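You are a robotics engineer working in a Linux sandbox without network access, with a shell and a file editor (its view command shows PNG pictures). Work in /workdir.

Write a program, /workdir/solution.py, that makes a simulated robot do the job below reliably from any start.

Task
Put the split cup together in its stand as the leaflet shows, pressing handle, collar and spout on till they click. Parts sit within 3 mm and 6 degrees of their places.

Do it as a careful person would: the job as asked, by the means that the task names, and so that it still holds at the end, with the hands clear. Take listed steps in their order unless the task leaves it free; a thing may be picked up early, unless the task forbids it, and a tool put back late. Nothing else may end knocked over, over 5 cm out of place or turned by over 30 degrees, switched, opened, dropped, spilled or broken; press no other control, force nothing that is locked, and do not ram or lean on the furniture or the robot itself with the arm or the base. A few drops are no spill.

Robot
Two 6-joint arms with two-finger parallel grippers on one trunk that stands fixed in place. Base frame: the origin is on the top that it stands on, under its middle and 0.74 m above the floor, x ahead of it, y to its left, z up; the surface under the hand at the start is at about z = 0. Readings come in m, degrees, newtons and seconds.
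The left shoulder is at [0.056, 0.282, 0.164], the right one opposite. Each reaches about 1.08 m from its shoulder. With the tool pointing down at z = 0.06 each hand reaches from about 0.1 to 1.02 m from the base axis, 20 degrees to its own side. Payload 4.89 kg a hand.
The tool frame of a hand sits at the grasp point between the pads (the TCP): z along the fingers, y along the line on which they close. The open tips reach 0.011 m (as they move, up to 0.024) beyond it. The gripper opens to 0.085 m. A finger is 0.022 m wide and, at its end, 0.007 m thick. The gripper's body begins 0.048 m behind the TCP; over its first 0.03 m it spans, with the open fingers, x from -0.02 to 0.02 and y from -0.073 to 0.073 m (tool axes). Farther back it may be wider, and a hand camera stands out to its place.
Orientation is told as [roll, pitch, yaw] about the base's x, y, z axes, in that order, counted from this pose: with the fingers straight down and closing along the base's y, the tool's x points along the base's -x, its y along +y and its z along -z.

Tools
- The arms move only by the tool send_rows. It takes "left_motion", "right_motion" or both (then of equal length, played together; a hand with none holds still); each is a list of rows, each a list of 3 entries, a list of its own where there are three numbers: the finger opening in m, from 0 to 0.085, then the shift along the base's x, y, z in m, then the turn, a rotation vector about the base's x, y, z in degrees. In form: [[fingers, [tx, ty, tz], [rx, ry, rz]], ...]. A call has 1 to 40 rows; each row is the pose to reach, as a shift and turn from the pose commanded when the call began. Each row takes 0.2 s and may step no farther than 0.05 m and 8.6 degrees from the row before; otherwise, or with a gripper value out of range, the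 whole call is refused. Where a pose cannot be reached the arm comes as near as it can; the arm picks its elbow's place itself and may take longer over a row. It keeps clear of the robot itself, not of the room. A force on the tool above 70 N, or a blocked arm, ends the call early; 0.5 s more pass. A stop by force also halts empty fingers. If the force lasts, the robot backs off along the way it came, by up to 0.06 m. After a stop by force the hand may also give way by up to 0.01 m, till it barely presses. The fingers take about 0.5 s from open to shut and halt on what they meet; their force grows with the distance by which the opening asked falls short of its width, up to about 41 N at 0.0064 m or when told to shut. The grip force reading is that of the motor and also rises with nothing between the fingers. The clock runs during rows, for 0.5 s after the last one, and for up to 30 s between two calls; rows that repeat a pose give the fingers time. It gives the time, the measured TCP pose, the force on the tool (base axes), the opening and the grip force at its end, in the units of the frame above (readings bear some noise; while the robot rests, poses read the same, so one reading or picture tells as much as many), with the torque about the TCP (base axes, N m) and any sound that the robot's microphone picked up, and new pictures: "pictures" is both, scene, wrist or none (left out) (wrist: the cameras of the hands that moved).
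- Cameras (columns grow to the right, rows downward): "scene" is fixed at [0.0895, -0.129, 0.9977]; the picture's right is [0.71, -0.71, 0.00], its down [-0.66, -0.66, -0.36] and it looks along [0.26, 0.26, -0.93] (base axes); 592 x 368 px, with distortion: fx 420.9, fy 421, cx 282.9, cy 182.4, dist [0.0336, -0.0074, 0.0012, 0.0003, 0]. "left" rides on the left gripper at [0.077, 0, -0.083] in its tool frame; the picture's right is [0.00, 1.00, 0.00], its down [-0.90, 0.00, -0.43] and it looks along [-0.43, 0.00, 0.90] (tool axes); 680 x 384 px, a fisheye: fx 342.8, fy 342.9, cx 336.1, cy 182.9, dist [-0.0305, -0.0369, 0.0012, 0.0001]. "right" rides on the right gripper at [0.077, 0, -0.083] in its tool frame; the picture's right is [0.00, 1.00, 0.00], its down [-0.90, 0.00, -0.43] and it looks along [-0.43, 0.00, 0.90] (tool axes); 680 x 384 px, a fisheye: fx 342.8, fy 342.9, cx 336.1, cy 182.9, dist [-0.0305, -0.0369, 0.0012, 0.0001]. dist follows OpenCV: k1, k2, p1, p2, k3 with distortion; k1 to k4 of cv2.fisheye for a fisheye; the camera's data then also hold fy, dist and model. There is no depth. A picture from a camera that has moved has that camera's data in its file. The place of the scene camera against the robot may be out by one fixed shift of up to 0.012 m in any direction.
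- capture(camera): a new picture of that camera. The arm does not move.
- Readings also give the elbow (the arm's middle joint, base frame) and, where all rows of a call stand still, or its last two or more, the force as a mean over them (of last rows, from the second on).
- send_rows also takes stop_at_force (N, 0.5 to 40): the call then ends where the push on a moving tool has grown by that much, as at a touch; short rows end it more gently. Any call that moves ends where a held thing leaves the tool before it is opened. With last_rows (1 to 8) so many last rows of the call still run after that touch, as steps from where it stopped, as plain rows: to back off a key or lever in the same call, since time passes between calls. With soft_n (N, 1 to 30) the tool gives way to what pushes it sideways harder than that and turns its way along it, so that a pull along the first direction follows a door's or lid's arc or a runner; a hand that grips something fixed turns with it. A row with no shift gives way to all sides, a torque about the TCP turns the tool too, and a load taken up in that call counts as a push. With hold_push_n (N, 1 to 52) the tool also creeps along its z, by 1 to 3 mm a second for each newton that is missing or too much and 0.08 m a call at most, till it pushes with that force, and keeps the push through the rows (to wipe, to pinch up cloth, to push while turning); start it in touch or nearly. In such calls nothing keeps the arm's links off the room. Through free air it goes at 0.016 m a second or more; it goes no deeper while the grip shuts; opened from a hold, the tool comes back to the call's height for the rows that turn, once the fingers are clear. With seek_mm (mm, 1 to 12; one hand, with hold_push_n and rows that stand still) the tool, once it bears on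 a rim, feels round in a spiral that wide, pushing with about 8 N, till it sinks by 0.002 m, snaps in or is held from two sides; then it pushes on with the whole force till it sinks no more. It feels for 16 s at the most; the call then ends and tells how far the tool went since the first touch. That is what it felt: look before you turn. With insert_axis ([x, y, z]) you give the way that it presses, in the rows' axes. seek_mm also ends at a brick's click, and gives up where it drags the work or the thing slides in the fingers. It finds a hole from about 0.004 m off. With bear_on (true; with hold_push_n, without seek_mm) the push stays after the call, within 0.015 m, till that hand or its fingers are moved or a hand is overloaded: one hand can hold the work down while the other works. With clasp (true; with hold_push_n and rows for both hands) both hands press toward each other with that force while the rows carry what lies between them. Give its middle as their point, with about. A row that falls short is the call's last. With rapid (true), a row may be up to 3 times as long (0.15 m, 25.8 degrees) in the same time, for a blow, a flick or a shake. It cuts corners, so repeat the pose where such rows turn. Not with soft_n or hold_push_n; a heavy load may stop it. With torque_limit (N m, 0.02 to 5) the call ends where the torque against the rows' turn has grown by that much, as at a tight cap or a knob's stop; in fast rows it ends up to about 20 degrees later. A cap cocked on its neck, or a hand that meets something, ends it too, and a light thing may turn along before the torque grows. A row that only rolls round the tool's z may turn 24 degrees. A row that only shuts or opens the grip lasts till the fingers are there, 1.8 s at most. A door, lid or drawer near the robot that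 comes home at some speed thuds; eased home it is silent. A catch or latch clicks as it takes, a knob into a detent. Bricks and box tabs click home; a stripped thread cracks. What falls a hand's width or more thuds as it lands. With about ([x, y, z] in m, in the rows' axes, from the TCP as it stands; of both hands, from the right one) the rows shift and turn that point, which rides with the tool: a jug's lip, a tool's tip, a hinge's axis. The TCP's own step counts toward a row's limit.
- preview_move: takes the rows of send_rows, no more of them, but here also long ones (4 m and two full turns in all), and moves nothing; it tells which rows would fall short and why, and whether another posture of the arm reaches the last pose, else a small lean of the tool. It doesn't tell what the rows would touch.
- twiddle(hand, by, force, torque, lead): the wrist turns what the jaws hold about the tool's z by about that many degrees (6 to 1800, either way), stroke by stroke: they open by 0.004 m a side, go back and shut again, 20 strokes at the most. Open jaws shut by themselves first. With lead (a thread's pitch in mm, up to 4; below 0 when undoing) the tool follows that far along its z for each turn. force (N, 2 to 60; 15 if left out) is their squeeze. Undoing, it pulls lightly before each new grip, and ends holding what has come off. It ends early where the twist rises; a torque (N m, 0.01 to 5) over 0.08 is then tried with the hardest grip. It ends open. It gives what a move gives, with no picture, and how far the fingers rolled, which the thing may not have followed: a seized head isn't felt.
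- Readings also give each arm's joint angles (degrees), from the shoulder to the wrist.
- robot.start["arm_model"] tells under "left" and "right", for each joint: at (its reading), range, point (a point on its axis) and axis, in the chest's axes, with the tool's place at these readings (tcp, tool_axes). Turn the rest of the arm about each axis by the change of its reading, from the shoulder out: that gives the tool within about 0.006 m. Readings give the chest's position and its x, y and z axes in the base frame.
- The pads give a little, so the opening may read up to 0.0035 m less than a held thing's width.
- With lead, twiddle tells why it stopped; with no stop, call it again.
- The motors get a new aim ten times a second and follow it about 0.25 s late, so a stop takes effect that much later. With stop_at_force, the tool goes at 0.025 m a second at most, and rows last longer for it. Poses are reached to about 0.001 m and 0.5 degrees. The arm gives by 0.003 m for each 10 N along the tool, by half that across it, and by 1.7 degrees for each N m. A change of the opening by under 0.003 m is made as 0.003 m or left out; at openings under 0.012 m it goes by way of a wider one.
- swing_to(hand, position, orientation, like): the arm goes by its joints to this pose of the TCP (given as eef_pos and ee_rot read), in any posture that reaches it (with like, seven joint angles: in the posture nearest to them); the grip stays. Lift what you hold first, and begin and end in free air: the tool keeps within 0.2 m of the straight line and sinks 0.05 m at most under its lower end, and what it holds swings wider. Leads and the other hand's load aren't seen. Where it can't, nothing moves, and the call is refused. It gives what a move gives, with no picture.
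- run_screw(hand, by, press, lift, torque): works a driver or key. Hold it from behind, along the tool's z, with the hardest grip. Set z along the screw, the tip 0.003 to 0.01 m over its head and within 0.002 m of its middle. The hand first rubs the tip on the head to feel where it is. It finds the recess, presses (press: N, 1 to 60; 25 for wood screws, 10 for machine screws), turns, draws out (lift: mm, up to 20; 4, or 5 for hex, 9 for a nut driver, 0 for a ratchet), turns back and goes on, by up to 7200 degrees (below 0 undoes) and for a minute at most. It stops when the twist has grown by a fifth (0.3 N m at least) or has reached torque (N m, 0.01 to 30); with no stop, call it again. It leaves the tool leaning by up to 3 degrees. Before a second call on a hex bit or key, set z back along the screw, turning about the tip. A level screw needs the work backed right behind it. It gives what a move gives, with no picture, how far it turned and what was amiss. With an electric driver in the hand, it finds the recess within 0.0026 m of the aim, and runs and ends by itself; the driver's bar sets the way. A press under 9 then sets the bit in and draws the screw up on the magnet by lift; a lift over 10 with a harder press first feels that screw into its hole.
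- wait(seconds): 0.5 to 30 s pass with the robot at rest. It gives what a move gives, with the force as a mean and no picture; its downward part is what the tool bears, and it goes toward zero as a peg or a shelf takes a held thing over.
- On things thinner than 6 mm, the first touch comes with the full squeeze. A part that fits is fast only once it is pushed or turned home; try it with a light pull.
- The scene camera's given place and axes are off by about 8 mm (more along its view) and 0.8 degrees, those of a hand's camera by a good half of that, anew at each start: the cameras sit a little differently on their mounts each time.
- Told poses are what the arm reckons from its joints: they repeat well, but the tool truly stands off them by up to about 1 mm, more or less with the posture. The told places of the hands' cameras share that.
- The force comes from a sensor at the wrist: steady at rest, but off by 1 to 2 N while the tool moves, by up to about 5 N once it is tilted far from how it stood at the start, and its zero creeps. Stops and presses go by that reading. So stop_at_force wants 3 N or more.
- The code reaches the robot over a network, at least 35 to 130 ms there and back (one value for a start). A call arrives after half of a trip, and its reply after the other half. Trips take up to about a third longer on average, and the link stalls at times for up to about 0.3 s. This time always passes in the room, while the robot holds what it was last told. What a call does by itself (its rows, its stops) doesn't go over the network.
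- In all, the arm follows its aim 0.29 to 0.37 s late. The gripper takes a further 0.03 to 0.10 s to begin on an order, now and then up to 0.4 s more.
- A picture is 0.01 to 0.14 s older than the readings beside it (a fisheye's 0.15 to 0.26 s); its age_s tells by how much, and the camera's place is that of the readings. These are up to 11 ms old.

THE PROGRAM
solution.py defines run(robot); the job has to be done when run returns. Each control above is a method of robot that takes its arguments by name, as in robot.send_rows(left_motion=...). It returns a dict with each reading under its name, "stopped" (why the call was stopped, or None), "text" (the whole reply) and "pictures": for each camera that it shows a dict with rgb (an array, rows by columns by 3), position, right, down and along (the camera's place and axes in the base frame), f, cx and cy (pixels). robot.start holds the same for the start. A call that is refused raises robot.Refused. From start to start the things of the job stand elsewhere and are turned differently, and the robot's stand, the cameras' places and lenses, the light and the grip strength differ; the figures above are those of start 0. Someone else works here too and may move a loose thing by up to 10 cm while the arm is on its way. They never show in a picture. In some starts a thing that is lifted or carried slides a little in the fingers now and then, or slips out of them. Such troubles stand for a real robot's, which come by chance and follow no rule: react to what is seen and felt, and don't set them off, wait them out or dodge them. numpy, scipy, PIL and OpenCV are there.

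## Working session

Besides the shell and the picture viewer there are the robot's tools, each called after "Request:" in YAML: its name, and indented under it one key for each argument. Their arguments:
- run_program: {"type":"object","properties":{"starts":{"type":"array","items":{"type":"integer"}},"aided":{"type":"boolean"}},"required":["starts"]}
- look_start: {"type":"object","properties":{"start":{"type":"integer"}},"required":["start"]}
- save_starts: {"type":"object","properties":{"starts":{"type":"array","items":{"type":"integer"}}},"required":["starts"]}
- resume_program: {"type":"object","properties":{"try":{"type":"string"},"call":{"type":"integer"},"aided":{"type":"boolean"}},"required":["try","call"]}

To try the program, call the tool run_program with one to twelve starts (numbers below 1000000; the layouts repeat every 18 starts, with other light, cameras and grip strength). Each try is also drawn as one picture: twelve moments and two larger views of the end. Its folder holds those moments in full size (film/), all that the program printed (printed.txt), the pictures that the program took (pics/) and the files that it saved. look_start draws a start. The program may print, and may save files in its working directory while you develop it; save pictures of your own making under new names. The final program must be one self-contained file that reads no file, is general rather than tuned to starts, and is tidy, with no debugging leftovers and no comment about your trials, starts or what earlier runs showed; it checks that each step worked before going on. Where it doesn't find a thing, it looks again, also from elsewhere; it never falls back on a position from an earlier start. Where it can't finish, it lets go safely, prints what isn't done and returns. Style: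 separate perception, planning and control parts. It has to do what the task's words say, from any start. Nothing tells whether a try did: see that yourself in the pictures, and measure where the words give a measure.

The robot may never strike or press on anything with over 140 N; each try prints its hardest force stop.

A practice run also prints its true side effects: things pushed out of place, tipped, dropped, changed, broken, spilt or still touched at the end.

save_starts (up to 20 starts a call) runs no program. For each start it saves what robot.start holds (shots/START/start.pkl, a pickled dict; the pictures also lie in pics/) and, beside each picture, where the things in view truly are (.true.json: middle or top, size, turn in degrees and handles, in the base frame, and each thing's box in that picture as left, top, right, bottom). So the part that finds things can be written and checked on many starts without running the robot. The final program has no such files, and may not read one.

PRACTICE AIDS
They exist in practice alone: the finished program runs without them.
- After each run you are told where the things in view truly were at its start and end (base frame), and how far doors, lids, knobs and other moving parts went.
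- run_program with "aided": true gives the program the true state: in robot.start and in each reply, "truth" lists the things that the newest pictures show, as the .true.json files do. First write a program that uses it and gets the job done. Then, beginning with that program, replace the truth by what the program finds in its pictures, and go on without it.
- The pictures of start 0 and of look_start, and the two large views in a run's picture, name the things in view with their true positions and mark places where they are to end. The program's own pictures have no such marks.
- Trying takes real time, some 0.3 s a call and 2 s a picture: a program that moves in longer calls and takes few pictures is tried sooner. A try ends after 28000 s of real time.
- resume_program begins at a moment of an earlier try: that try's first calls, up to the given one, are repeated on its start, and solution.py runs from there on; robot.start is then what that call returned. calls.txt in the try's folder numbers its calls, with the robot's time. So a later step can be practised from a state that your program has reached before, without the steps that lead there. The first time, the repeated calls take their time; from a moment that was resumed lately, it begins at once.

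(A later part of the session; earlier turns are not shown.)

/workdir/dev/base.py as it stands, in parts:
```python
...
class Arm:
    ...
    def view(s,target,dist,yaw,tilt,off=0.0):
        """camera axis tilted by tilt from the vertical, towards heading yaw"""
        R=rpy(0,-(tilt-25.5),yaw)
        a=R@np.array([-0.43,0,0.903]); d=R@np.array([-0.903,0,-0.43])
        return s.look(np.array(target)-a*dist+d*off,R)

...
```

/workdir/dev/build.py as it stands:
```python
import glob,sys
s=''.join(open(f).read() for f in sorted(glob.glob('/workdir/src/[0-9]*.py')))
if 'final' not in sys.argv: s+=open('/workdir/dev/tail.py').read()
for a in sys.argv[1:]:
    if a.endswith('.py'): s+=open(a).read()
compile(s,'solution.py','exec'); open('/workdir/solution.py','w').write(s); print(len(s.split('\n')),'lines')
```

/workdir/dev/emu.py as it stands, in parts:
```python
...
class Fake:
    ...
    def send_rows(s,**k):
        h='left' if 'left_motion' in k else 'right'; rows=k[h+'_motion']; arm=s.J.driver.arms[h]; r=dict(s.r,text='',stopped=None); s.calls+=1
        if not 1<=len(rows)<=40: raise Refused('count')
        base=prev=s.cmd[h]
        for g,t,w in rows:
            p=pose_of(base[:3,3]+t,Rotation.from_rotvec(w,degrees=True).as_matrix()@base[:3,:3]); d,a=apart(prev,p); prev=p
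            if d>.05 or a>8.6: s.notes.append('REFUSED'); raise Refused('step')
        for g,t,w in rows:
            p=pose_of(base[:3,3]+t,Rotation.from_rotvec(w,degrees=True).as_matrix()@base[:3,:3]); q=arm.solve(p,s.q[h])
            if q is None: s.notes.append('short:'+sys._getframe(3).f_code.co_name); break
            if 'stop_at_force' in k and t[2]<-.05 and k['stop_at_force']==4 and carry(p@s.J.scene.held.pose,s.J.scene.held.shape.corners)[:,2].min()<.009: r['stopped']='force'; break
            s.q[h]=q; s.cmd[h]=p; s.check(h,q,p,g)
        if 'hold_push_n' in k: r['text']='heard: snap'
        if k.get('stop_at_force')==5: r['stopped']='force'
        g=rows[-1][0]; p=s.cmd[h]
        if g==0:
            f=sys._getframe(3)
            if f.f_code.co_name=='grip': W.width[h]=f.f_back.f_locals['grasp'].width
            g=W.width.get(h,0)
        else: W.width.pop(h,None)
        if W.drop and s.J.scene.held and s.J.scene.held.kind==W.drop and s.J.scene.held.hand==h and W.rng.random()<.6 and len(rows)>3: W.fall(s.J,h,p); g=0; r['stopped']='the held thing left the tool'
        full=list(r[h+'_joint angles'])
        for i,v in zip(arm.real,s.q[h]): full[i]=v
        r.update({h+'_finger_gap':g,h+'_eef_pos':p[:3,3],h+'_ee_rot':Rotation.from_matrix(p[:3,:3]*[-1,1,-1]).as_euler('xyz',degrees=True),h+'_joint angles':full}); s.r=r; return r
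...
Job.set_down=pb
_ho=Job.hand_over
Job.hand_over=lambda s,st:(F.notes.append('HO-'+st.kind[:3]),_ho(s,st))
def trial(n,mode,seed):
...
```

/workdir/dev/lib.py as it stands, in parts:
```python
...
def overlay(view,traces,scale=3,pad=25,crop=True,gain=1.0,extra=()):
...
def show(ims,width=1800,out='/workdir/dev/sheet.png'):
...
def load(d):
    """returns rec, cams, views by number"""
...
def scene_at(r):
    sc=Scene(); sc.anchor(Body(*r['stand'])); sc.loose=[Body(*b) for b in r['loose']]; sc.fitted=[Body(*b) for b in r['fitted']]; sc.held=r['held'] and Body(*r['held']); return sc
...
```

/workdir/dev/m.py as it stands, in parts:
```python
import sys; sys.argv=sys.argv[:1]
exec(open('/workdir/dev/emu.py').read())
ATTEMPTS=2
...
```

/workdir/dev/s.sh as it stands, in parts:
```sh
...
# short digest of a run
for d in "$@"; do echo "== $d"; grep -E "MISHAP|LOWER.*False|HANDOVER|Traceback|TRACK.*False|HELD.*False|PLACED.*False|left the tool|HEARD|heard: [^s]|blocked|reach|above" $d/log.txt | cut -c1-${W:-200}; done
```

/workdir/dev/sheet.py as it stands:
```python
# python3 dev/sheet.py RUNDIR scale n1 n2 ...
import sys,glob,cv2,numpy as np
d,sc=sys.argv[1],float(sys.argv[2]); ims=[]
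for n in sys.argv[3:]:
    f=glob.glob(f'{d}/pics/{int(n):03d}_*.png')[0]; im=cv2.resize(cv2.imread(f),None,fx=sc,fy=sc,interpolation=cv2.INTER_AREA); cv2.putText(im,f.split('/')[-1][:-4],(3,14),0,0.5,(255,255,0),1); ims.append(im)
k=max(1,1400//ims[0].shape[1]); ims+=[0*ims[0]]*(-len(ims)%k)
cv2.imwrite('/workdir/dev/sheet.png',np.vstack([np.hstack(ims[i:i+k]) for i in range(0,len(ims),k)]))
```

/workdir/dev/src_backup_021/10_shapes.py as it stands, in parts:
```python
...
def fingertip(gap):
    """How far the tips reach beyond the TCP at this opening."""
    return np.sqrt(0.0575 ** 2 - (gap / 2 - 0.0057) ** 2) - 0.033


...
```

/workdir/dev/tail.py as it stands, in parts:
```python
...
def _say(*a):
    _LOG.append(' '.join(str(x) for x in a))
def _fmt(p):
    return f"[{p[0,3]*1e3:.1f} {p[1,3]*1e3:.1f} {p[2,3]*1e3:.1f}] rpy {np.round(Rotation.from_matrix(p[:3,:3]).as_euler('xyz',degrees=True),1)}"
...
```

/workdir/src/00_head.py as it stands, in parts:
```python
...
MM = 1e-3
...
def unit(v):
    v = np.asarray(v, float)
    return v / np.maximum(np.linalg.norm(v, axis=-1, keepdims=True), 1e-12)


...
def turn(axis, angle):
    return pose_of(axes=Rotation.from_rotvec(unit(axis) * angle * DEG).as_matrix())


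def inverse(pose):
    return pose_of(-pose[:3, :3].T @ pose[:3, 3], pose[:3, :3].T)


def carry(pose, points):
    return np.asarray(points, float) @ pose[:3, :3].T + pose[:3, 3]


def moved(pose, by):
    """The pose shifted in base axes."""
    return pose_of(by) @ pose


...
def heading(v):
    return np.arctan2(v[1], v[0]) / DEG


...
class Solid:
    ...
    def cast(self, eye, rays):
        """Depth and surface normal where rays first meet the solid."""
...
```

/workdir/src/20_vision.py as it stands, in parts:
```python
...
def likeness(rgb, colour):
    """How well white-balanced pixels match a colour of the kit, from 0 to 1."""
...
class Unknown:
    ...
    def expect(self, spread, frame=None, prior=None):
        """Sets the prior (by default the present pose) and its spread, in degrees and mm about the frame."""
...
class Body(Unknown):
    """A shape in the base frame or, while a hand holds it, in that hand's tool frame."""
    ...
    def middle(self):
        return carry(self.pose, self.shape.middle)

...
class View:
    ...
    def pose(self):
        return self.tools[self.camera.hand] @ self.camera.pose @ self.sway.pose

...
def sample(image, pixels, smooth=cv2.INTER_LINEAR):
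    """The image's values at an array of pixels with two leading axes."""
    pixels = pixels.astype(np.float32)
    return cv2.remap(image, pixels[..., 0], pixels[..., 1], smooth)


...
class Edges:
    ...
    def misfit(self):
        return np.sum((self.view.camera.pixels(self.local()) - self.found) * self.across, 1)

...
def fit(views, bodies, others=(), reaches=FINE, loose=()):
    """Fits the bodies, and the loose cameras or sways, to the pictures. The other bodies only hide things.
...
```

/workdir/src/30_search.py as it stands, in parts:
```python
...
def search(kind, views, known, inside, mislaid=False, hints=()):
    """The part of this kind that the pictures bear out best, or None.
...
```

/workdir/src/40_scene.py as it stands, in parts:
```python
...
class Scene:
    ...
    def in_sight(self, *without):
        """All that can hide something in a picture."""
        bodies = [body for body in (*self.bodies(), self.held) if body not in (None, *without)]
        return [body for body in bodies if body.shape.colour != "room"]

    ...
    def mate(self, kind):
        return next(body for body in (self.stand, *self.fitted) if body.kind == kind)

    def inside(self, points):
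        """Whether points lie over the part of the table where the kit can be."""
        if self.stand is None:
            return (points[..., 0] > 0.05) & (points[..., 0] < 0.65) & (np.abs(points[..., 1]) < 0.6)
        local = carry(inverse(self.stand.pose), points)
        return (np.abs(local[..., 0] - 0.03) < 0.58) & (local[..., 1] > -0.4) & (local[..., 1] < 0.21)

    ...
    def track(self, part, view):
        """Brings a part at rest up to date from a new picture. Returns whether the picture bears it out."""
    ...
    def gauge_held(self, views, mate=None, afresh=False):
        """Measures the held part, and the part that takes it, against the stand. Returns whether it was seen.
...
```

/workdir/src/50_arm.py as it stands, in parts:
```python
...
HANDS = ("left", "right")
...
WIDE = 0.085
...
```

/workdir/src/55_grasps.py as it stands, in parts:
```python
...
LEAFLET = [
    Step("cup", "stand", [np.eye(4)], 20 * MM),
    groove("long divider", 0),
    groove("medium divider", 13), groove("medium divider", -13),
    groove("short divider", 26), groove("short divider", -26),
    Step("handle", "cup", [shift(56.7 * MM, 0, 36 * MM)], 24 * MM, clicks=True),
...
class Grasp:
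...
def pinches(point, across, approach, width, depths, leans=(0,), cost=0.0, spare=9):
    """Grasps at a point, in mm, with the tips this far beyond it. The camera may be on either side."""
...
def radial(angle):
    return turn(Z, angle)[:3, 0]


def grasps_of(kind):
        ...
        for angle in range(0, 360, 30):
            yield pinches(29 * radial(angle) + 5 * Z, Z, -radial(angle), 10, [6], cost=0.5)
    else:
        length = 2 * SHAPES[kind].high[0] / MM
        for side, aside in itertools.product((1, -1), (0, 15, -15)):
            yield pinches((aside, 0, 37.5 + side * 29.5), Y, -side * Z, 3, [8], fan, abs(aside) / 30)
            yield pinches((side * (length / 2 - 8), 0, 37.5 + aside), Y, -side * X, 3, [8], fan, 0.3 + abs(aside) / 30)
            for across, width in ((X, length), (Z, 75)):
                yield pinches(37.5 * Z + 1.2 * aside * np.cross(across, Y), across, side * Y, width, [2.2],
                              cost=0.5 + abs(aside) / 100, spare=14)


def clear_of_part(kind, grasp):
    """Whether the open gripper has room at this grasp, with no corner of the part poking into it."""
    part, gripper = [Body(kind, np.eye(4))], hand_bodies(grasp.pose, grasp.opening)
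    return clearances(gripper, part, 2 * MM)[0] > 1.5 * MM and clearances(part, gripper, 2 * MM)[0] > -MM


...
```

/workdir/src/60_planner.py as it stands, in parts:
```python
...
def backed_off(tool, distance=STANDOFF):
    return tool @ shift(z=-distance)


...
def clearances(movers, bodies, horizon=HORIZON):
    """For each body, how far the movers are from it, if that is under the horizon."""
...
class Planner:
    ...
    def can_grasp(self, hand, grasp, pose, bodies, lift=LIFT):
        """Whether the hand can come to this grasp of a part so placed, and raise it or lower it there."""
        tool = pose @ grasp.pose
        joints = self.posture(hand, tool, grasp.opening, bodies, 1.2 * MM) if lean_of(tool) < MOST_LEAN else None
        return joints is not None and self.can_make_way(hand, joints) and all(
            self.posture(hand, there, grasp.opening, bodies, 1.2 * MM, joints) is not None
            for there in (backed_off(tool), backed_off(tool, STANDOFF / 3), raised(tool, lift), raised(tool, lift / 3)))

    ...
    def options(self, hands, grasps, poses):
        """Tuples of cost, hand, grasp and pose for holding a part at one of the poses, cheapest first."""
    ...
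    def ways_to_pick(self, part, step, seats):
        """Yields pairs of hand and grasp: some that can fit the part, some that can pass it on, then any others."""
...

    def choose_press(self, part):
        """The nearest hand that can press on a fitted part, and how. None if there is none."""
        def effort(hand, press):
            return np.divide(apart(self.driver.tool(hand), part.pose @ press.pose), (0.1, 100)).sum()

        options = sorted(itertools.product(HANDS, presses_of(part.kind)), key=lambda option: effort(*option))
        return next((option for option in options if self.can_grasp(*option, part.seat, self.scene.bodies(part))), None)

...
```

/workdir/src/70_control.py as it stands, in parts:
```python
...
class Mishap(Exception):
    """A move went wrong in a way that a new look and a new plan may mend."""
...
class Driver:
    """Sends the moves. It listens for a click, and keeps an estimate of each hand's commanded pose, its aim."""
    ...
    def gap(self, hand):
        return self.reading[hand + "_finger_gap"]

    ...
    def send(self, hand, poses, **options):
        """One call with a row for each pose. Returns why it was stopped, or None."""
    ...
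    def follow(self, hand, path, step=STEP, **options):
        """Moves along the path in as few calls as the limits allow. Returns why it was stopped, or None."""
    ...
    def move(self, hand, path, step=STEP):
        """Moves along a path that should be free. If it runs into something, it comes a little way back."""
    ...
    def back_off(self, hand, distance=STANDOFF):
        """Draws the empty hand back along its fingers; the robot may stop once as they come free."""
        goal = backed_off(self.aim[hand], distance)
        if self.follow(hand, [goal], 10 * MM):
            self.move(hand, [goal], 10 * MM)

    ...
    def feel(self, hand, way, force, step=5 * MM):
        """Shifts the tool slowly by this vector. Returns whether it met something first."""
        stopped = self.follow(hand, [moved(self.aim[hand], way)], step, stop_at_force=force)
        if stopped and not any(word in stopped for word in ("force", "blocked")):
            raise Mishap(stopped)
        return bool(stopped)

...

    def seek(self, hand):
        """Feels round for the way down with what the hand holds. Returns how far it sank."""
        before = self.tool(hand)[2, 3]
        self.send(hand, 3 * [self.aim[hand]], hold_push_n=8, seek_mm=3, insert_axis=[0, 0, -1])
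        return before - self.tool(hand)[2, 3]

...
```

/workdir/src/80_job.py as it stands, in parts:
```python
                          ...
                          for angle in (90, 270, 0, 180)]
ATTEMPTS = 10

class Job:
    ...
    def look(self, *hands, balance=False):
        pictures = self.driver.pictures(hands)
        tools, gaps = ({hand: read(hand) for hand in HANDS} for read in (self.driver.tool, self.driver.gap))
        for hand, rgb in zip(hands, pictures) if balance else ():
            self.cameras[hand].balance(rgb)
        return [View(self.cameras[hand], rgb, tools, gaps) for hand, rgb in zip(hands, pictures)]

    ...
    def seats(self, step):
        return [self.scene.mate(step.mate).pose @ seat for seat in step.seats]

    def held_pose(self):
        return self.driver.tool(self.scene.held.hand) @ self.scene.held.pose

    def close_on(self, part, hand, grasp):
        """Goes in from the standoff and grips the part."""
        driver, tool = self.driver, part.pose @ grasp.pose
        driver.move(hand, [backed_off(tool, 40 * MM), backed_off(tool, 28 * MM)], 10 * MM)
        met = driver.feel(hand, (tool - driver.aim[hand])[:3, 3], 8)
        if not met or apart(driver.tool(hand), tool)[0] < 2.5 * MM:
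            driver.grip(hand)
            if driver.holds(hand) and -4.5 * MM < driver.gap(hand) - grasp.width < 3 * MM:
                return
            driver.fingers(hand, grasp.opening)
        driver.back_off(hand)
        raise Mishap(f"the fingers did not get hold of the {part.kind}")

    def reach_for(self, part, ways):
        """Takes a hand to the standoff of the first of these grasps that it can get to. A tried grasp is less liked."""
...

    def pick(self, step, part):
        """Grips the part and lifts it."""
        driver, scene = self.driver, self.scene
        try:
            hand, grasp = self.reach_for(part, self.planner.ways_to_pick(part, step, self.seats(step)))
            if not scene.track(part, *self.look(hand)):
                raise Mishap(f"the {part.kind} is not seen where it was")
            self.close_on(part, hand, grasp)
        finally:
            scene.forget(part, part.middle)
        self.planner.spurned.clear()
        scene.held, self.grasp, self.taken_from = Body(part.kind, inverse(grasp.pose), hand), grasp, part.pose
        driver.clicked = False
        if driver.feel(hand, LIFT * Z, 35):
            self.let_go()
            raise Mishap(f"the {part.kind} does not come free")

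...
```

```bash
cd /workdir && export OMP_NUM_THREADS=1 && cp -r src dev/src_backup_022 && cat > dev/sub.py <<'E'
def sub(f, old, new):
    p='/workdir/src/'+f; s=open(p).read(); assert s.count(old)==1,(f,old,s.count(old)); open(p,'w').write(s.replace(old,new))
E
python3 - <<'E'
exec(open('/workdir/dev/sub.py').read())
sub('55_grasps.py','''                yield pinches(37.5 * Z + 1.2 * aside * np.cross(across, Y), across, side * Y, width, [2.2],
                              cost=0.5 + abs(aside) / 100, spare=14)
''','''                yield pinches(37.5 * Z + 1.2 * aside * np.cross(across, Y), across, side * Y, width, [9, 5, 2.2],
                              fan[:5], 0.3 + abs(aside) / 100, spare=14)
''')
open('/workdir/src/55_grasps.py','a').write('''

def touches_of(part):
    """Ways to bring the shut fingertips just over a part as it lies; those over its middle cost least."""
    eye, points = part.middle + Z, carry(part.pose, part.shape.flesh)
    rays = unit(points[:20] - eye)
    tops = eye + rays * cast(eye, rays, [(part.shape, part.pose)])[0][:, None]
    for top, yaw, lean in itertools.product(tops, range(0, 360, 30), (0, 25, -25, 50, -50)):
        attitude = turn(Z, yaw) @ turn(Y, 180 + lean)
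        tool = moved(attitude, top + 4 * MM * Z - carry(attitude, (-np.sign(lean) * 11 * MM, 0, fingertip(0))))
        yield Grasp(inverse(part.pose) @ tool, 0.0, 0.0, np.hypot(*(top - points.mean(0))[:2]) / (20 * MM))
''')
sub('60_planner.py','''    def choose_press(self, part):
''','''    def shifts_for(self, part):
        """Level shifts that slide a part on the table past all else, those that leave it most room first."""
        def gaps(way, height):
            slid = Body(part.kind, moved(part.pose, way + height * Z))
            return clearances([slid], self.scene.bodies(part), height)

        def room(way):
            reach = min(np.hypot(*(part.middle + way - arm.points[0])[:2]) for arm in self.arms.values())
            return gaps(way, 40 * MM).sum() - max(0.3 - reach, reach - 0.55, 0)

        least = gaps(np.zeros(3), 2 * MM) - 1.5 * MM
        ways = [length * radial(angle) for length in (0.08, 0.04) for angle in range(0, 360, 20)]
        return sorted((way for way in ways if self.scene.inside(part.middle + way)
                       and all(np.all(gaps(way * k / 8, 2 * MM) > least) for k in range(1, 9))), key=room, reverse=True)

    def ways_to_drag(self, part):
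        """For some pairs of hand and touch, the best shift by which they can drag a part that lies on the table."""
        bodies, ways = self.scene.bodies(part), {}
        shifts = self.shifts_for(part) if carry(part.pose, part.shape.corners)[:, 2].min() < 0.03 else []
        touches = ((hand, touch) for _, hand, touch, _ in self.options(HANDS, list(touches_of(part)), [part.pose])
                   if clear_of_part(part.kind, touch) and self.can_grasp(hand, touch, part.pose, bodies))
        for way, (hand, touch) in itertools.product(shifts, itertools.islice(touches, 15)):
            if len(ways) < 4 and all(self.can_grasp(hand, touch, moved(part.pose, way * k / 3), bodies) for k in (3, 2, 1)):
                ways.setdefault((hand, touch), way)
        return ways

    def choose_press(self, part):
''')
sub('70_control.py','''    def seek(self, hand):
''','''    def wipe(self, hand, way, force):
        """Shifts the tool slowly by this vector while it bears down with the force."""
        self.follow(hand, [moved(self.aim[hand], way)], 4 * MM, hold_push_n=force, insert_axis=[0, 0, -1])

    def seek(self, hand):
''')
sub('80_job.py','''    def pick(self, step, part):
        """Grips the part and lifts it."""
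        driver, scene = self.driver, self.scene
        try:
            hand, grasp = self.reach_for(part, self.planner.ways_to_pick(part, step, self.seats(step)))
            if not scene.track(part, *self.look(hand)):
                raise Mishap(f"the {part.kind} is not seen where it was")
            self.close_on(part, hand, grasp)
        finally:
''','''    def approach(self, part, ways):
        """Reaches for a part at rest and makes sure of its pose from close by."""
        hand, grasp = self.reach_for(part, ways)
        if not self.scene.track(part, *self.look(hand)):
            raise Mishap(f"the {part.kind} is not seen where it was")
        return hand, grasp

    def drag(self, part):
        """Draws a part to a freer place, with the fingertips on top of it."""
        driver, ways = self.driver, self.planner.ways_to_drag(part)
        hand, touch = self.approach(part, ways)
        tool = part.pose @ touch.pose
        driver.move(hand, [backed_off(tool, 30 * MM), tool], 8 * MM)
        if driver.feel(hand, -10 * MM * Z, 4, 2 * MM):
            driver.wipe(hand, ways[hand, touch], 5)
            part.pose = moved(part.pose, ways[hand, touch])
        driver.back_off(hand)

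    def pick(self, step, part):
        """Grips the part and lifts it. One that can't be taken as it lies is dragged out for the next attempt."""
        driver, scene = self.driver, self.scene
        try:
            hand, grasp = self.approach(part, self.planner.ways_to_pick(part, step, self.seats(step)))
            self.close_on(part, hand, grasp)
        except NoWay:
            self.drag(part)
            raise Mishap(f"the {part.kind} had to be dragged clear first") from None
        finally:
''')
sub('80_job.py','ATTEMPTS = 10','ATTEMPTS = 15')
# emulator: let a drag move the true part
p='/workdir/dev/emu.py'; s=open(p).read()
s=s.replace("_ho=Job.hand_over\n","""_dr=Job.drag
def dr(s,part):
    _dr(s,part); F.notes.append('DRAG')
    if hasattr(part,'real'): part.real.pose=part.pose
Job.drag=dr
_ho=Job.hand_over
""").replace("if k.get('stop_at_force')==5:","if k.get('stop_at_force')==5 or sys._getframe(4).f_code.co_name=='drag' and 'stop_at_force' in k:").replace("if 'hold_push_n' in k: r['text']","if 'hold_push_n' in k and 'insert_axis' not in k: r['text']")
open(p,'w').write(s)
E
python3 dev/build.py && python3 dev/emu.py plain 15 16 && dev/emu2.sh drop 100 136 | grep -vE "^[0-9]+ L[0-9]+ ok [0-9]+s [^{]*(\{'HO-[a-z]*': [0-9](, 'HO-[a-z]*': [0-9])?\})? *$"
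```

```text
2248 lines
15 L15 ok 27s  {'the handle had to be dragged clear first.': 1} {'DRAG': 1}
101 L11 ok 14s spout fell at [0.434 0.364 0.019] up [ 0.22 -0.96  0.19] {'the spout had to be dragged clear first.': 1} {'DRAG': 1, 'HO-spo': 1}
105 L15 ok 16s handle fell at [ 0.25  -0.05   0.018] up [0.   1.   0.01] {'the handle had to be dragged clear first.': 1} {'DRAG': 1}
118 L10 ok 16s spout fell at [0.371 0.131 0.019] up [ 0.22 -0.96  0.19] {'the spout had to be dragged clear first.': 1} {'DRAG': 1, 'HO-spo': 1}
121 L13 ok 20s handle fell at [0.2   0.384 0.018] up [ 0.   -1.    0.01] {'there is no way to pass the handle to the other hand.': 1} {'HO-han': 2, 'PUTBACK': 1}
123 L15 ok 14s cup fell at [0.218 0.238 0.052] up [0.44 0.9  0.  ] {'the handle had to be dragged clear first.': 1} {'HO-cup': 1, 'DRAG': 1}
133 L7 ok 17s long divider fell at [ 0.21  -0.308  0.011] up [ 0. -1.  0.] {'the long divider had to be dragged clear first.': 1} {'DRAG': 1, 'HO-lon': 1}
```

```bash
cd /workdir && cat > dev/stress.py <<'E'

# ---- dev only: many staged drops and some forced drags ----
import os, re, builtins
_RNG = _LEFT = None; _STATE = dict(inserting=False, dropped=False, n=0)
ATTEMPTS = 30
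def print(*a):
    if str(a[0]).startswith('Trying'): _say('AGAIN', str(a[0])[17:])
    else: builtins.print(*a)
def _init():
    global _RNG, _LEFT
    if _RNG is None:
        _RNG = np.random.default_rng(int(re.search(r'start(\d+)', os.getcwd()).group(1)))
        _LEFT = {id(s): 3 if 'divider' in s.kind else 1 if s.kind == 'cup' else 2 for s in LEAFLET}
_move = Driver.move
def _m(d, hand, path, *a):
    _init(); job = _JOB; held = job.scene.held
    if held and held.hand == hand and len(path) > 6 and _STATE['inserting'] and job.to_do and _LEFT[id(job.to_do[0])]:
        _LEFT[id(job.to_do[0])] -= 1; _STATE['n'] += 1; _STATE['dropped'] = True
        _move(d, hand, path[:int(len(path) * _RNG.uniform(0.1, 0.95)) + 1], *a)
        _say('DROP', _STATE['n'], held.kind, _fmt(job.held_pose()))
        d.opening[hand] = min(d.gap(hand) + 0.012, WIDE); d.send(hand, 3 * [d.aim[hand]])
        d.gripping.discard(hand); raise Mishap('staged')
    return _move(d, hand, path, *a)
Driver.move = _m
_insert = Job.insert
def _i(s, *a):
    _STATE['inserting'] = True
    try: return _insert(s, *a)
    finally: _STATE['inserting'] = False
Job.insert = _i
_ways = Planner.ways_to_pick
def _w(s, part, *a):
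    dropped, _STATE['dropped'] = _STATE['dropped'], False
    if dropped and _RNG.random() < FORCE_DRAG and part.middle[2] < 0.04: _say('FORCED DRAG'); return iter(())
    return _ways(s, part, *a)
Planner.ways_to_pick = _w
FORCE_DRAG = 0.25
E
cat > dev/st.py <<'E'
# digest of stress runs: python3 dev/st.py runs/024_*
import sys,re
for d in sys.argv[1:]:
    L=open(d+'/log.txt').read().split('\n'); out=[]; cur=None
    for l in L:
        if l.startswith('DROP'): cur=[' '.join(l.split('[')[0].split()[1:]).replace(' divider','')+':']; out.append(cur)
        elif cur is None: continue
        elif l.startswith('FIND'):
            m=re.search(r"\[([-\d.]+) ([-\d.]+) ([-\d.]+)\] rpy.*sup ([\d.]+).*truth \[(.*)\] tilt (\d+)",l)
            if m:
                e=max(abs(float(x)) for x in m.group(5).split()); cur.append('(%.0f,%.0f t%s%s)'%(float(m.group(1)),float(m.group(2)),m.group(6),' ERR%.0f'%e if e>2.5 else ''))
            else: cur.append('nofind' if l.endswith('[]') else 'found?')
        elif l.startswith('PLAN'): cur.append('w'+re.search(r"'w', ([\d.]+)",l).group(1).replace('.0',''))
        elif l.startswith('AGAIN') and 'staged' not in l: cur.append('!'+('drag' if 'dragged' in l else 'nohold' if 'get hold' in l else 'slip' if 'slipped' in l else l[6:].strip()))
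        elif l.startswith('FORCED'): cur.append('F')
        elif re.match('LOWER .*True',l): cur.append('IN'); cur=[ '   ']; out.append(cur)
        elif l.startswith('Traceback'): cur.append('CRASH')
    out=[' '.join(c) for c in out if not c[0].isspace() or any('!' in x for x in c)]
    odd=[o for o in out if re.search('!|ERR|nofind|CRASH|found',o)]
    print('==',d,len([o for o in out if o[0]!=' ']),'drops,',len(odd),'notable'); print('\n'.join(o[:420] for o in odd))
E
python3 dev/build.py dev/stress.py
```

```text
2285 lines
```

Request:
run_program:
  starts: [61,62,63]
  aided: true

```text
start 61: the program ran to its end; ended at 5745 s after 3120 calls; force stops 0; side effects: none; picture: runs/024_start61/film.png
truly, at the start (base frame, m): split cup middle [0.178, 0.159, 0.049], turned -101.0 degrees; long divider middle [0.235, -0.24, 0.047], turned -90.0 degrees; medium divider middle [0.325, -0.24, 0.047], turned -90.0 degrees; medium divider middle [0.415, -0.24, 0.047], turned -90.0 degrees; short divider middle [0.28, -0.37, 0.047], turned -90.0 degrees; short divider middle [0.37, -0.37, 0.047], turned -90.0 degrees; dust lid middle [0.437, -0.14, 0.025], turned 94.0 degrees; cup handle middle [0.286, 0.215, 0.018], turned 161.0 degrees; cup collar middle [0.41, 0.135, 0.017], turned 100.0 degrees; cup spout middle [0.398, 0.27, 0.076], turned -90.0 degrees; split cup leaflet middle [0.598, -0.04, 0.133], turned -90.0 degrees; split cup board middle [0.323, -0.04, 0.033], turned -90.0 degrees; cup stand middle [0.293, -0.04, 0.026], turned -90.0 degrees
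truly, at the end (base frame, m): split cup middle [0.293, -0.041, 0.063], turned -90.0 degrees; dust lid middle [0.293, -0.041, 0.12], turned 125.0 degrees; cup handle middle [0.293, -0.117, 0.065], turned -91.0 degrees; cup collar middle [0.293, -0.041, 0.103], turned 84.0 degrees; cup spout middle [0.293, 0.025, 0.094], turned -90.0 degrees; split cup leaflet middle [0.598, -0.04, 0.133], turned -90.0 degrees; split cup board middle [0.323, -0.04, 0.033], turned -90.0 degrees; cup stand middle [0.293, -0.04, 0.026], turned -90.0 degrees
The cup is put together.

start 62: the program ran to its end; ended at 2178 s after 967 calls; force stops 0; side effects: none; picture: runs/024_start62/film.png
truly, at the start (base frame, m): split cup middle [0.304, 0.463, 0.049], turned -170.0 degrees; long divider middle [0.284, -0.14, 0.047], turned -90.0 degrees; medium divider middle [0.374, -0.14, 0.047], turned -90.0 degrees; medium divider middle [0.464, -0.14, 0.047], turned -90.0 degrees; short divider middle [0.33, -0.27, 0.047], turned -90.0 degrees; short divider middle [0.42, -0.27, 0.047], turned -90.0 degrees; dust lid middle [0.483, 0.06, 0.026], turned -90.0 degrees; cup handle middle [0.216, 0.216, 0.017], turned -90.0 degrees; cup collar middle [0.435, 0.221, 0.017], turned -16.0 degrees; cup spout middle [0.448, 0.37, 0.076], turned -90.0 degrees; split cup leaflet middle [0.648, 0.06, 0.133], turned -90.0 degrees; split cup board middle [0.373, 0.06, 0.033], turned -90.0 degrees; cup stand middle [0.343, 0.06, 0.026], turned -90.0 degrees
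truly, at the end (base frame, m): split cup middle [0.342, 0.06, 0.063], turned -90.0 degrees; long divider middle [0.343, 0.06, 0.065], turned -90.0 degrees; medium divider middle [0.33, 0.061, 0.065], turned 90.0 degrees; medium divider middle [0.356, 0.06, 0.065], turned 90.0 degrees; short divider middle [0.376, 0.021, 0.06], turned 48.0 degrees; short divider middle [0.42, -0.27, 0.047], turned -90.0 degrees; dust lid middle [0.483, 0.06, 0.026], turned -90.0 degrees; cup handle middle [0.214, 0.216, 0.017], turned -90.0 degrees; cup collar middle [0.435, 0.221, 0.017], turned -17.0 degrees; cup spout middle [0.448, 0.37, 0.076], turned -90.0 degrees; cup stand middle [0.343, 0.06, 0.026], turned -90.0 degrees; split cup board middle [0.373, 0.06, 0.033], turned -90.0 degrees; split cup leaflet middle [0.648, 0.06, 0.133], turned -90.0 degrees
Stopped, as the short divider could not be fitted.
Not fitted: short divider, short divider, handle, collar, spout, lid

start 63: the program ran to its end; ended at 2895 s after 1229 calls; force stops 0; side effects: none; picture: runs/024_start63/film.png
truly, at the start (base frame, m): split cup middle [0.181, 0.211, 0.046], turned 6.0 degrees; long divider middle [0.284, -0.19, 0.047], turned -90.0 degrees; medium divider middle [0.374, -0.19, 0.047], turned -90.0 degrees; medium divider middle [0.464, -0.19, 0.047], turned -90.0 degrees; short divider middle [0.329, -0.32, 0.047], turned -90.0 degrees; short divider middle [0.419, -0.32, 0.047], turned -90.0 degrees; dust lid middle [0.494, -0.083, 0.025], turned -179.0 degrees; cup handle middle [0.229, 0.304, 0.018], turned -158.0 degrees; cup collar middle [0.448, 0.195, 0.017], turned -90.0 degrees; cup spout middle [0.448, 0.32, 0.076], turned -90.0 degrees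; split cup leaflet middle [0.648, 0.01, 0.133], turned -90.0 degrees; split cup board middle [0.373, 0.01, 0.033], turned -90.0 degrees; cup stand middle [0.343, 0.01, 0.026], turned -90.0 degrees
truly, at the end (base frame, m): split cup middle [0.344, 0.01, 0.063], turned -90.0 degrees; dust lid middle [0.344, 0.01, 0.12], turned 171.0 degrees; cup handle middle [0.344, -0.066, 0.065], turned -90.0 degrees; cup collar middle [0.344, 0.01, 0.103], turned -75.0 degrees; cup spout middle [0.344, 0.076, 0.094], turned -90.0 degrees; cup stand middle [0.343, 0.01, 0.026], turned -90.0 degrees; split cup board middle [0.373, 0.01, 0.033], turned -90.0 degrees; split cup leaflet middle [0.648, 0.01, 0.133], turned -90.0 degrees
The cup is put together.
```

```bash
cd /workdir && python3 dev/st.py runs/024_*
```

```text
Traceback (most recent call last):
  File "/workdir/dev/st.py", line 13, in <module>
    elif l.startswith('PLAN'): cur.append('w'+re.search(r"'w', ([\d.]+)",l).group(1).replace('.0',''))
                                              ^^^^^^^^^^^^^^^^^^^^^^^^^^^^^^^^^^^
AttributeError: 'NoneType' object has no attribute 'group'
```

```bash
cd /workdir && sed -i "s|cur.append('w'+re.search(r\"'w', (\[\\\\d.\]+)\",l).group(1).replace('.0',''))|cur.append('w'+re.search(r\"'w', (?:np.float64.)?([\\\\d.]+)\",l).group(1).replace('.0',''))|" dev/st.py && grep -n "PLAN" dev/st.py | cut -c1-200; grep -h "^PLAN" runs/024_start61/log.txt | grep -v "'w', [0-9]" | head -2; python3 dev/st.py runs/024_*
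```

```text
13:        elif l.startswith('PLAN'): cur.append('w'+re.search(r"'w', (?:np.float64.)?([\d.]+)",l).group(1).replace('.0',''))
PLAN medium divider 0.9s ('right', 'grasp', '[0.0 5.7 34.2] rpy [  0. -60.  90.]', 'w', np.float64(73.0), 'lean 3')
PLAN medium divider 0.6s ('right', 'grasp', '[0.0 10.2 52.8] rpy [  0. -75.  90.]', 'w', np.float64(73.0), 'lean 2')
== runs/024_start61 22 drops, 11 notable
    w3 !slip (233,-240 t5) w3
6 medium: (430,23 t97) w75 w3 !the medium divider has turned in the fingers. w3 !the medium divider has turned in the fingers. w3 !the medium divider has turned in the fingers. w3 !the medium divider has turned in the fingers. w3
9 medium: (470,52 t77 ERR8) w75 w3
10 medium: (407,-3 t93) F w0 !drag (481,4 t93) w75 w3 IN
15 short: (424,56 t90) F w0 !drag (403,31 t90) w75 w3
16 short: (348,-32 t89) w56 w3 !the short divider does not go in. !the short divider does not go in. !the short divider does not go in. !the short divider does not go in. !the short divider does not go in. !the short divider does not go in. !the short divider does not go in. !the short divider does not go in. !the short divider does not go in. !the short divider does not go in. !the short divider does not go in. !the
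17 handle: (392,-44 t68) F w0 !drag (393,-47 t69) w14.5
    w15 !the collar is not seen where it was. (386,122 t0) w15
19 collar: (383,113 t0) F w0 !drag (423,113 t0) w15
    w3 !slip (394,242 t4) w3
23 lid: (463,-155 t0 ERR3) w23.4
== runs/024_start62 12 drops, 4 notable
5 medium: (432,-108 t90) F w0 !drag (474,-20 t90) w73 w3
6 medium: (286,249 t90) F w0 !drag (310,198 t90) w73 w3
7 medium: (523,-1 t90 ERR8) w73 w3 IN
12 short: (381,17 t10) w0 !the short divider is not seen where it was. (381,17 t10) w0 !the short divider is not seen where it was. (381,17 t10) w0 !the short divider is not seen where it was. (381,17 t10) w0 !the short divider is not seen where it was. (381,17 t10) w0 !the short divider is not seen where it was. (371,26 t10) !there is no way to take the short divider. (371,26 t10) !there is no way to take the short 
== runs/024_start63 24 drops, 4 notable
3 long: (442,-99 t95) F w0 !drag (374,-72 t95) w75 w3
7 medium: (493,45 t85) w73 w3 !the medium divider has turned in the fingers. !there is no way to pass the medium divider to the other hand. (350,125 t90) w73 !the right arm did not get through (stopped in row 10 (left hand): the held thing left the tool; the commanded pose is now the measured one). (448,10 t93) w75 w3 IN
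13 short: (234,25 t80) F w0 !drag (286,80 t81) w75 w3 IN
16 short: (325,19 t14) w3 !the short divider is not seen where it was. (325,19 t14) w3 IN
```

```bash
cd /workdir && awk '/^DROP 16 /{f=1} f' runs/024_start61/log.txt | grep -vE "^  #" | cut -c1-250 | head -16; echo ...; awk '/^DROP 16 /{f=1} /^DROP 17 /{f=0} f' runs/024_start61/log.txt | grep -E "^LOWER" | awk '{printf "%s ", $NF}'; echo; awk '/^DROP 16 /{f=1} /^DROP 17 /{f=0} f' runs/024_start61/log.txt | grep -vE "^  #" | tail -n 22 | cut -c1-250 | head -9; grep -E "^PLACED" runs/024_start61/log.txt | cut -c1-170 | head -6
```

```text
DROP 16 short divider [293.5 -17.0 142.3] rpy [  4.  -13.9  68.6]
MISHAP staged
AGAIN staged.
FIND v[156, 157, 158] 12.6s short divider ['short divider [348.4 -31.5 105.0] rpy [ 90.1   1.6 -86.5] sup 0.60 ev 239 vs truth [ 0.  -0.7  1. ] tilt 89']
PLAN short divider 25.0s ('right', 'grasp', '[0.0 17.8 37.5] rpy [ 90. -90.   0.]', 'w', np.float64(56.0), 'lean 2')
TRACK v159 True short divider [348.0 -31.1 105.0] rpy [ 90.1   1.5 -86.6] sup 0.56 ev 294 vs truth [-0.4 -0.4  0.9] tilt 89
HANDOVER
PLAN short divider 0.1s ('left', 'grasp', '[0.0 0.0 83.3] rpy [180.   0. 180.]', 'w', 3.0, 'lean 48')
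HELD v[160, 161] True short divider [-36.5 0.1 17.7] rpy [-89.7   1.9 -89.7] sup 0.73 ev 129 vs truth [-0.3 -0.1  1.6] tilt 131 at [359.1 0.6 230.7] rpy [  45.7   18.4 -153.5] mate None 0.9s
TRACK v162 True short divider [360.5 2.7 229.6] rpy [  43.8   19.1 -154.1] sup 0.61 ev 40 vs truth [1.2 1.1 1.2] tilt 131
SEAT [266.3 -40.5 27.1] rpy [ -0.    0.  -89.3] lean 0
WATCH 0.1s 12 [array([  17.79,    6.65,   92.84,   76.46,   73.69, -146.76])]
HELD v[163, 164] True short divider [-1.6 -0.4 84.5] rpy [ 179.5   -0.7 -178.2] sup 0.59 ev 118 vs truth [-0.1 -0.2 -0.1] tilt 180 at [265.6 -41.8 117.4] rpy [ -0.5   0.7 -91.1] mate [292.6 -40.0 23.3] rpy [ -0.   0. -89.] 0.55 1.3s
HELD v[165, 166] True short divider [-1.2 -0.5 84.3] rpy [ 179.7   -0.6 -178. ] sup 0.42 ev 83 vs truth [-0.4  0.4 -0.1] tilt 180 at [266.7 -40.6 109.4] rpy [  0.    0.  -89.4] mate [292.6 -39.9 23.3] rpy [ -0.    0.  -89.2] 0.56 0.5s
LOWER short divider False height 71.6
HELD v[167, 168] True short divider [-1.7 -0.7 84.7] rpy [ 179.7   -0.5 -177.5] sup 0.49 ev 96 vs truth [-0.9  0.3 -0.3] tilt 180 at [266.1 -40.8 109.2] rpy [  0.   -0.1 -89.9] mate [292.5 -39.9 23.3] rpy [ -0.    0.  -89.2] 0.61 0.5s
...
71.6 72.2 72.0 72.3 72.4 71.9 71.8 72.2 71.1 72.6 71.9 71.3 72.1 72.2 72.4 71.8 71.9 75.5 72.5 72.4 71.6 71.9 72.3 72.1 72.1 72.0 75.3 71.6 72.3 71.3 72.5 72.5 72.0 71.8 72.4 75.7 72.2 72.4 71.7 71.4 72.4 72.5 71.3 72.5 75.8 72.7 72.3 71.4 72.5 72.5 72.8 71.7 72.2 71.7 71.3 72.5 71.8 73.0 72.0 76.5 71.5 72.2 75.7 72.2 72.5 71.6 71.8 72.1 72.4 72.0 72.6 75.6 71.8 72.4 72.3 72.2 72.3 72.3 71.5 72.6 71.9 72.0 72.7 71.7 71.2 72.7 72.1 71.7 72.3 75.4 72.2 72.2 71.7 72.1 72.4 72.4 71.8 71.9 75.5 72.2 72.4 71.4 72.2 72.2 72.0 75.3 72.6 75.4 72.0 72.6 71.7 72.3 72.1 72.6 72.1 72.0 75.9 71.9 72.1 71.2 72.3 75.5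 72.5 72.0 72.3 75.3 71.4 72.1 71.5 71.0 72.2 72.1 75.3 72.1 75.5 72.7 71.8 71.7 72.2 71.3 71.9 71.7 72.1 71.7 71.4 71.9 71.4 72.1 75.0 71.7 71.5 72.0 75.3 71.4 71.9 71.3 72.5 72.4 72.4 71.2 72.1 74.9 72.3 72.5 71.6 71.9 78.7 20.1 
LOWER short divider False height 71.6
HELD v[625, 626] True short divider [-0.8 -0.9 84.8] rpy [ 179.6   -0.7 -177.1] sup 0.50 ev 100 vs truth [-1.2  0.5 -0.3] tilt 180 at [265.7 -40.5 109.2] rpy [ -0.2   0.  -89.6] mate [292.5 -40.0 23.3] rpy [ -0.   0. -89.] 0.58 0.7s
LOWER short divider False height 71.9
HELD v[627, 628] True short divider [-0.4 -1.0 84.4] rpy [ 179.5   -0.8 -177.2] sup 0.47 ev 93 vs truth [-0.4  0.8 -0.8] tilt 180 at [266.4 -41.1 109.7] rpy [ -0.2   0.1 -89. ] mate [292.5 -40.0 23.3] rpy [ -0.    0.  -88.9] 0.59 0.8s
LOWER short divider False height 78.7
HELD v[629, 630] False short divider [-0.2 -0.9 86.3] rpy [ 179.5   -1.2 -177.6] sup 0.40 ev 79 vs truth [-0.3  0.5  4.3] tilt 180 at [266.5 -39.1 106.8] rpy [ -0.3   0.6 -88.6] mate [292.5 -40.0 23.4] rpy [ -0.   0. -89.] 0.57 0.8s
HELD v[629, 630] False short divider [-0.3 -0.7 86.5] rpy [ 179.5   -1.2 -178. ] sup 0.39 ev 78 vs truth [-0.1  0.5  4.1] tilt 180 at [266.7 -39.2 106.6] rpy [ -0.3   0.6 -88.2] mate [292.5 -40.0 23.4] rpy [ -0.   0. -89.] 0.57 2.5s
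MISHAP the short divider can't be made out in the hand
AGAIN the short divider can't be made out in the hand.
PLACED v[17, 18] True cup [293.1 -40.6 23.4] rpy [ -0.1  -0.2 -89.7] sup 0.69 ev 482 vs truth [ 0.2 -0.5  0.4] tilt 0
PLACED v[39, 40] True long divider [292.6 -40.2 26.5] rpy [  0.1   0.1 -89.5] sup 0.53 ev 71 vs truth [ 0.5 -0.3 -1. ] tilt 0
PLACED v[72, 73] False None
PLACED v[74, 75, 76] True medium divider [305.5 -40.8 27.2] rpy [ -0.    0.1 -89.1] sup 0.71 ev 132 vs truth [-0.5 -0.9 -0.3] tilt 180
PLACED v[107, 108] True medium divider [280.2 -40.3 26.7] rpy [  0.5  -0.6 -90. ] sup 0.49 ev 62 vs truth [-0.2  1.1 -0.9] tilt 180
PLACED v[135, 136] True short divider [318.4 -40.0 26.8] rpy [  0.1  -0.6 -89.4] sup 0.42 ev 43 vs truth [ 0.4 -1.6 -0.7] tilt 0
```

```bash
cd /workdir && export OMP_NUM_THREADS=1 && cat > dev/m.py <<'E'
exec(open('/workdir/dev/lib.py').read())
rec=pickle.load(open('runs/024_start61/rec.pkl','rb'))
keep=[r for r in rec if r[0]!='view' or r[1]['n']<175 or 624<r[1]['n']<645]
os.makedirs('/tmp/r61',exist_ok=True); pickle.dump(keep,open('/tmp/r61/rec.pkl','wb'))
rec,cams,V=load('/tmp/r61'); ims=[]
for k,r in rec:
    if k=='gauge_held' and r['args'][0][0][1] in (163,165,167,169,171,627):
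        vs=[V[a[1]] for a in r['args'][0]]; sc=scene_at(r); mate=sc.mate('cup'); mate.seat=sc.stand.pose
        T=[t for t in vs[0].truth if t['name']=='short divider' and t['centre'][2]>.1]; C=[t for t in vs[0].truth if t['name']=='split cup']
        sc.gauge_held(vs,mate); p=vs[0].tools[sc.held.hand]@sc.held.pose
        print(vs[0].name,'est yaw %.1f'%heading(p[:3,0]),'tool yaw %.1f'%heading(vs[0].tools['left'][:3,0]),'true',[t['yaw'] for t in T],'cup est %.1f'%heading(mate.pose[:3,0]),'true',[t['yaw'] for t in C])
        if vs[0].n==165:
            tr=fit(vs,[sc.held.expect(None)],sc.in_sight(sc.held),(2,)); ims+=[overlay(v,tr,4,30) for v in vs]
show(ims)
E
python3 dev/m.py
```

```text
v163l est yaw -90.7 tool yaw 90.7 true [-89.0] cup est -89.0 true [-89.0]
v165l est yaw -89.4 tool yaw 92.6 true [-87.0] cup est -89.2 true [-89.0]
v167l est yaw -89.9 tool yaw 92.6 true [-87.0] cup est -89.2 true [-89.0]
v169l est yaw -89.2 tool yaw 93.1 true [-87.0] cup est -89.1 true [-89.0]
v171l est yaw -89.7 tool yaw 93.1 true [-87.0] cup est -89.3 true [-89.0]
v627l est yaw -89.0 tool yaw 93.8 true [-86.0] cup est -88.9 true [-89.0]
```

View /workdir/dev/sheet.png

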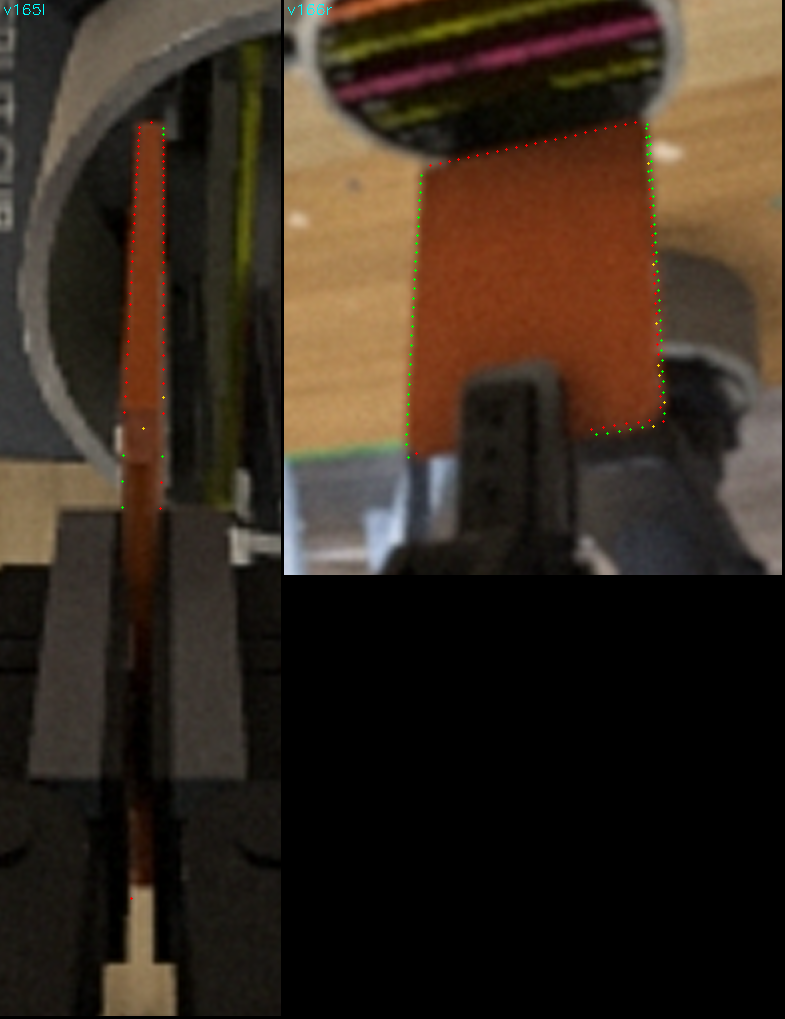

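```bash
cd /workdir && export OMP_NUM_THREADS=1 && cat > dev/m.py <<'E'
exec(open('/workdir/dev/lib.py').read())
np.set_printoptions(precision=2,linewidth=200)
rec,cams,V=load('/tmp/r61')
for k,r in rec:
    if k=='gauge_held' and r['args'][0][0][1] in (165,):
        vs=[V[a[1]] for a in r['args'][0]]; sc=scene_at(r); mate=sc.mate('cup'); mate.seat=sc.stand.pose
        sc.gauge_held(vs,mate)
        for e in fit(vs,[sc.held.expect(None)],sc.in_sight(sc.held),(2,)):
            P=e.body.shape.points[e.index]; T=np.abs(e.body.shape.tangents[e.index]).argmax(1); key=[(int(t),*[int(round(p[a]*1e3)) for a in range(3) if a!=t]) for p,t in zip(P,T)]
            for kk in sorted(set(key)):
                m=np.array([q==kk for q in key])
                if m.sum()>4:
                    s=[sample(e.view.rgb,(e.found[m]+d*e.across[m])[None])[0].mean(0) for d in (-2,2)]
                    print(e.view.name,kk,m.sum(),'w %.2f misfit %.2f'%(np.median(e.weight[m]),np.median(e.misfit()[m])),e.colours[:,m][:,0],s[0].round(),s[1].round(),'like',[round(float(likeness(x,'orange')),2) for x in s])
print({h:c.gain for h,c in cams.items()})
E
python3 dev/m.py; for d in runs/01[89]_* runs/02[0134]_*; do grep -hE "^LOWER .*divider" $d/log.txt | awk '{printf "%s", ($4=="True"?"+":"-")}' | cut -c1-30; echo -n " "; done | tr -d '\n'; echo; cat runs/01[89]_*/log.txt runs/02[013]_*/log.txt | grep -E "^HELD.*True .*divider" | sed 's/.*divider \[\([^]]*\)\] rpy \[\([^]]*\)\].*/\1 \2/' | python3 -c "
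import sys,numpy as np
a=np.array([l.split() for l in sys.stdin],float); a=a[np.abs((a[:,5]+90)%180-90)<10]; w=lambda x:(x+90)%180-90
print(len(a),'y',a[:,1].mean().round(2),a[:,1].std().round(2),'rx',w(a[:,3]).std().round(2),'rz',w(a[:,5]).std().round(2),np.abs(w(a[:,5])).max())"
```

```text
v165l (2, -28, -2) 30 w 0.08 misfit 0.79 ['white' 'orange'] [26. 20. 15.] [115.  54.  25.] like [0.02, 1.0]
v165l (2, -28, 2) 30 w 0.09 misfit -0.16 ['orange' 'white'] [113.  58.  31.] [25. 22. 18.] like [1.0, 0.0]
v166r (0, -2, 75) 6 w 0.42 misfit 0.06 ['' 'orange'] [40. 30. 25.] [94. 46. 26.] like [0.7, 1.0]
v166r (0, 2, 0) 22 w 0.08 misfit -0.61 ['orange' 'white'] [80. 37. 17.] [27. 20. 12.] like [1.0, 0.0]
v166r (0, 2, 75) 7 w 0.02 misfit 1.62 ['orange' 'orange'] [43. 33. 29.] [95. 46. 26.] like [0.4, 1.0]
v166r (2, -28, 2) 30 w 0.75 misfit -0.03 ['' 'orange'] [178. 136.  88.] [122.  57.  25.] like [0.0, 1.0]
v166r (2, 28, -2) 30 w 0.66 misfit 0.03 ['orange' ''] [113.  56.  29.] [103.  81.  60.] like [1.0, 0.0]
v166r (2, 28, 2) 30 w 0.08 misfit -0.65 ['orange' ''] [112.  54.  26.] [110.  84.  61.] like [1.0, 0.0]
{'left': array([1.03, 1.  , 0.99]), 'right': array([1.  , 1.  , 1.01])}
+++++ +++++ +++++ +++++ +++++ +++++ ++++-------------------------- +-++++ +++++ +++-++ +++++ ++++-------------------------- +++++ +++++ +++++ ++++ +++++ +++++ +++++ ++++-------------------------- +++ ++--+--++ 
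374 y -0.1 2.21 rx 4.67 rz 0.59 1.6999999999999886
```

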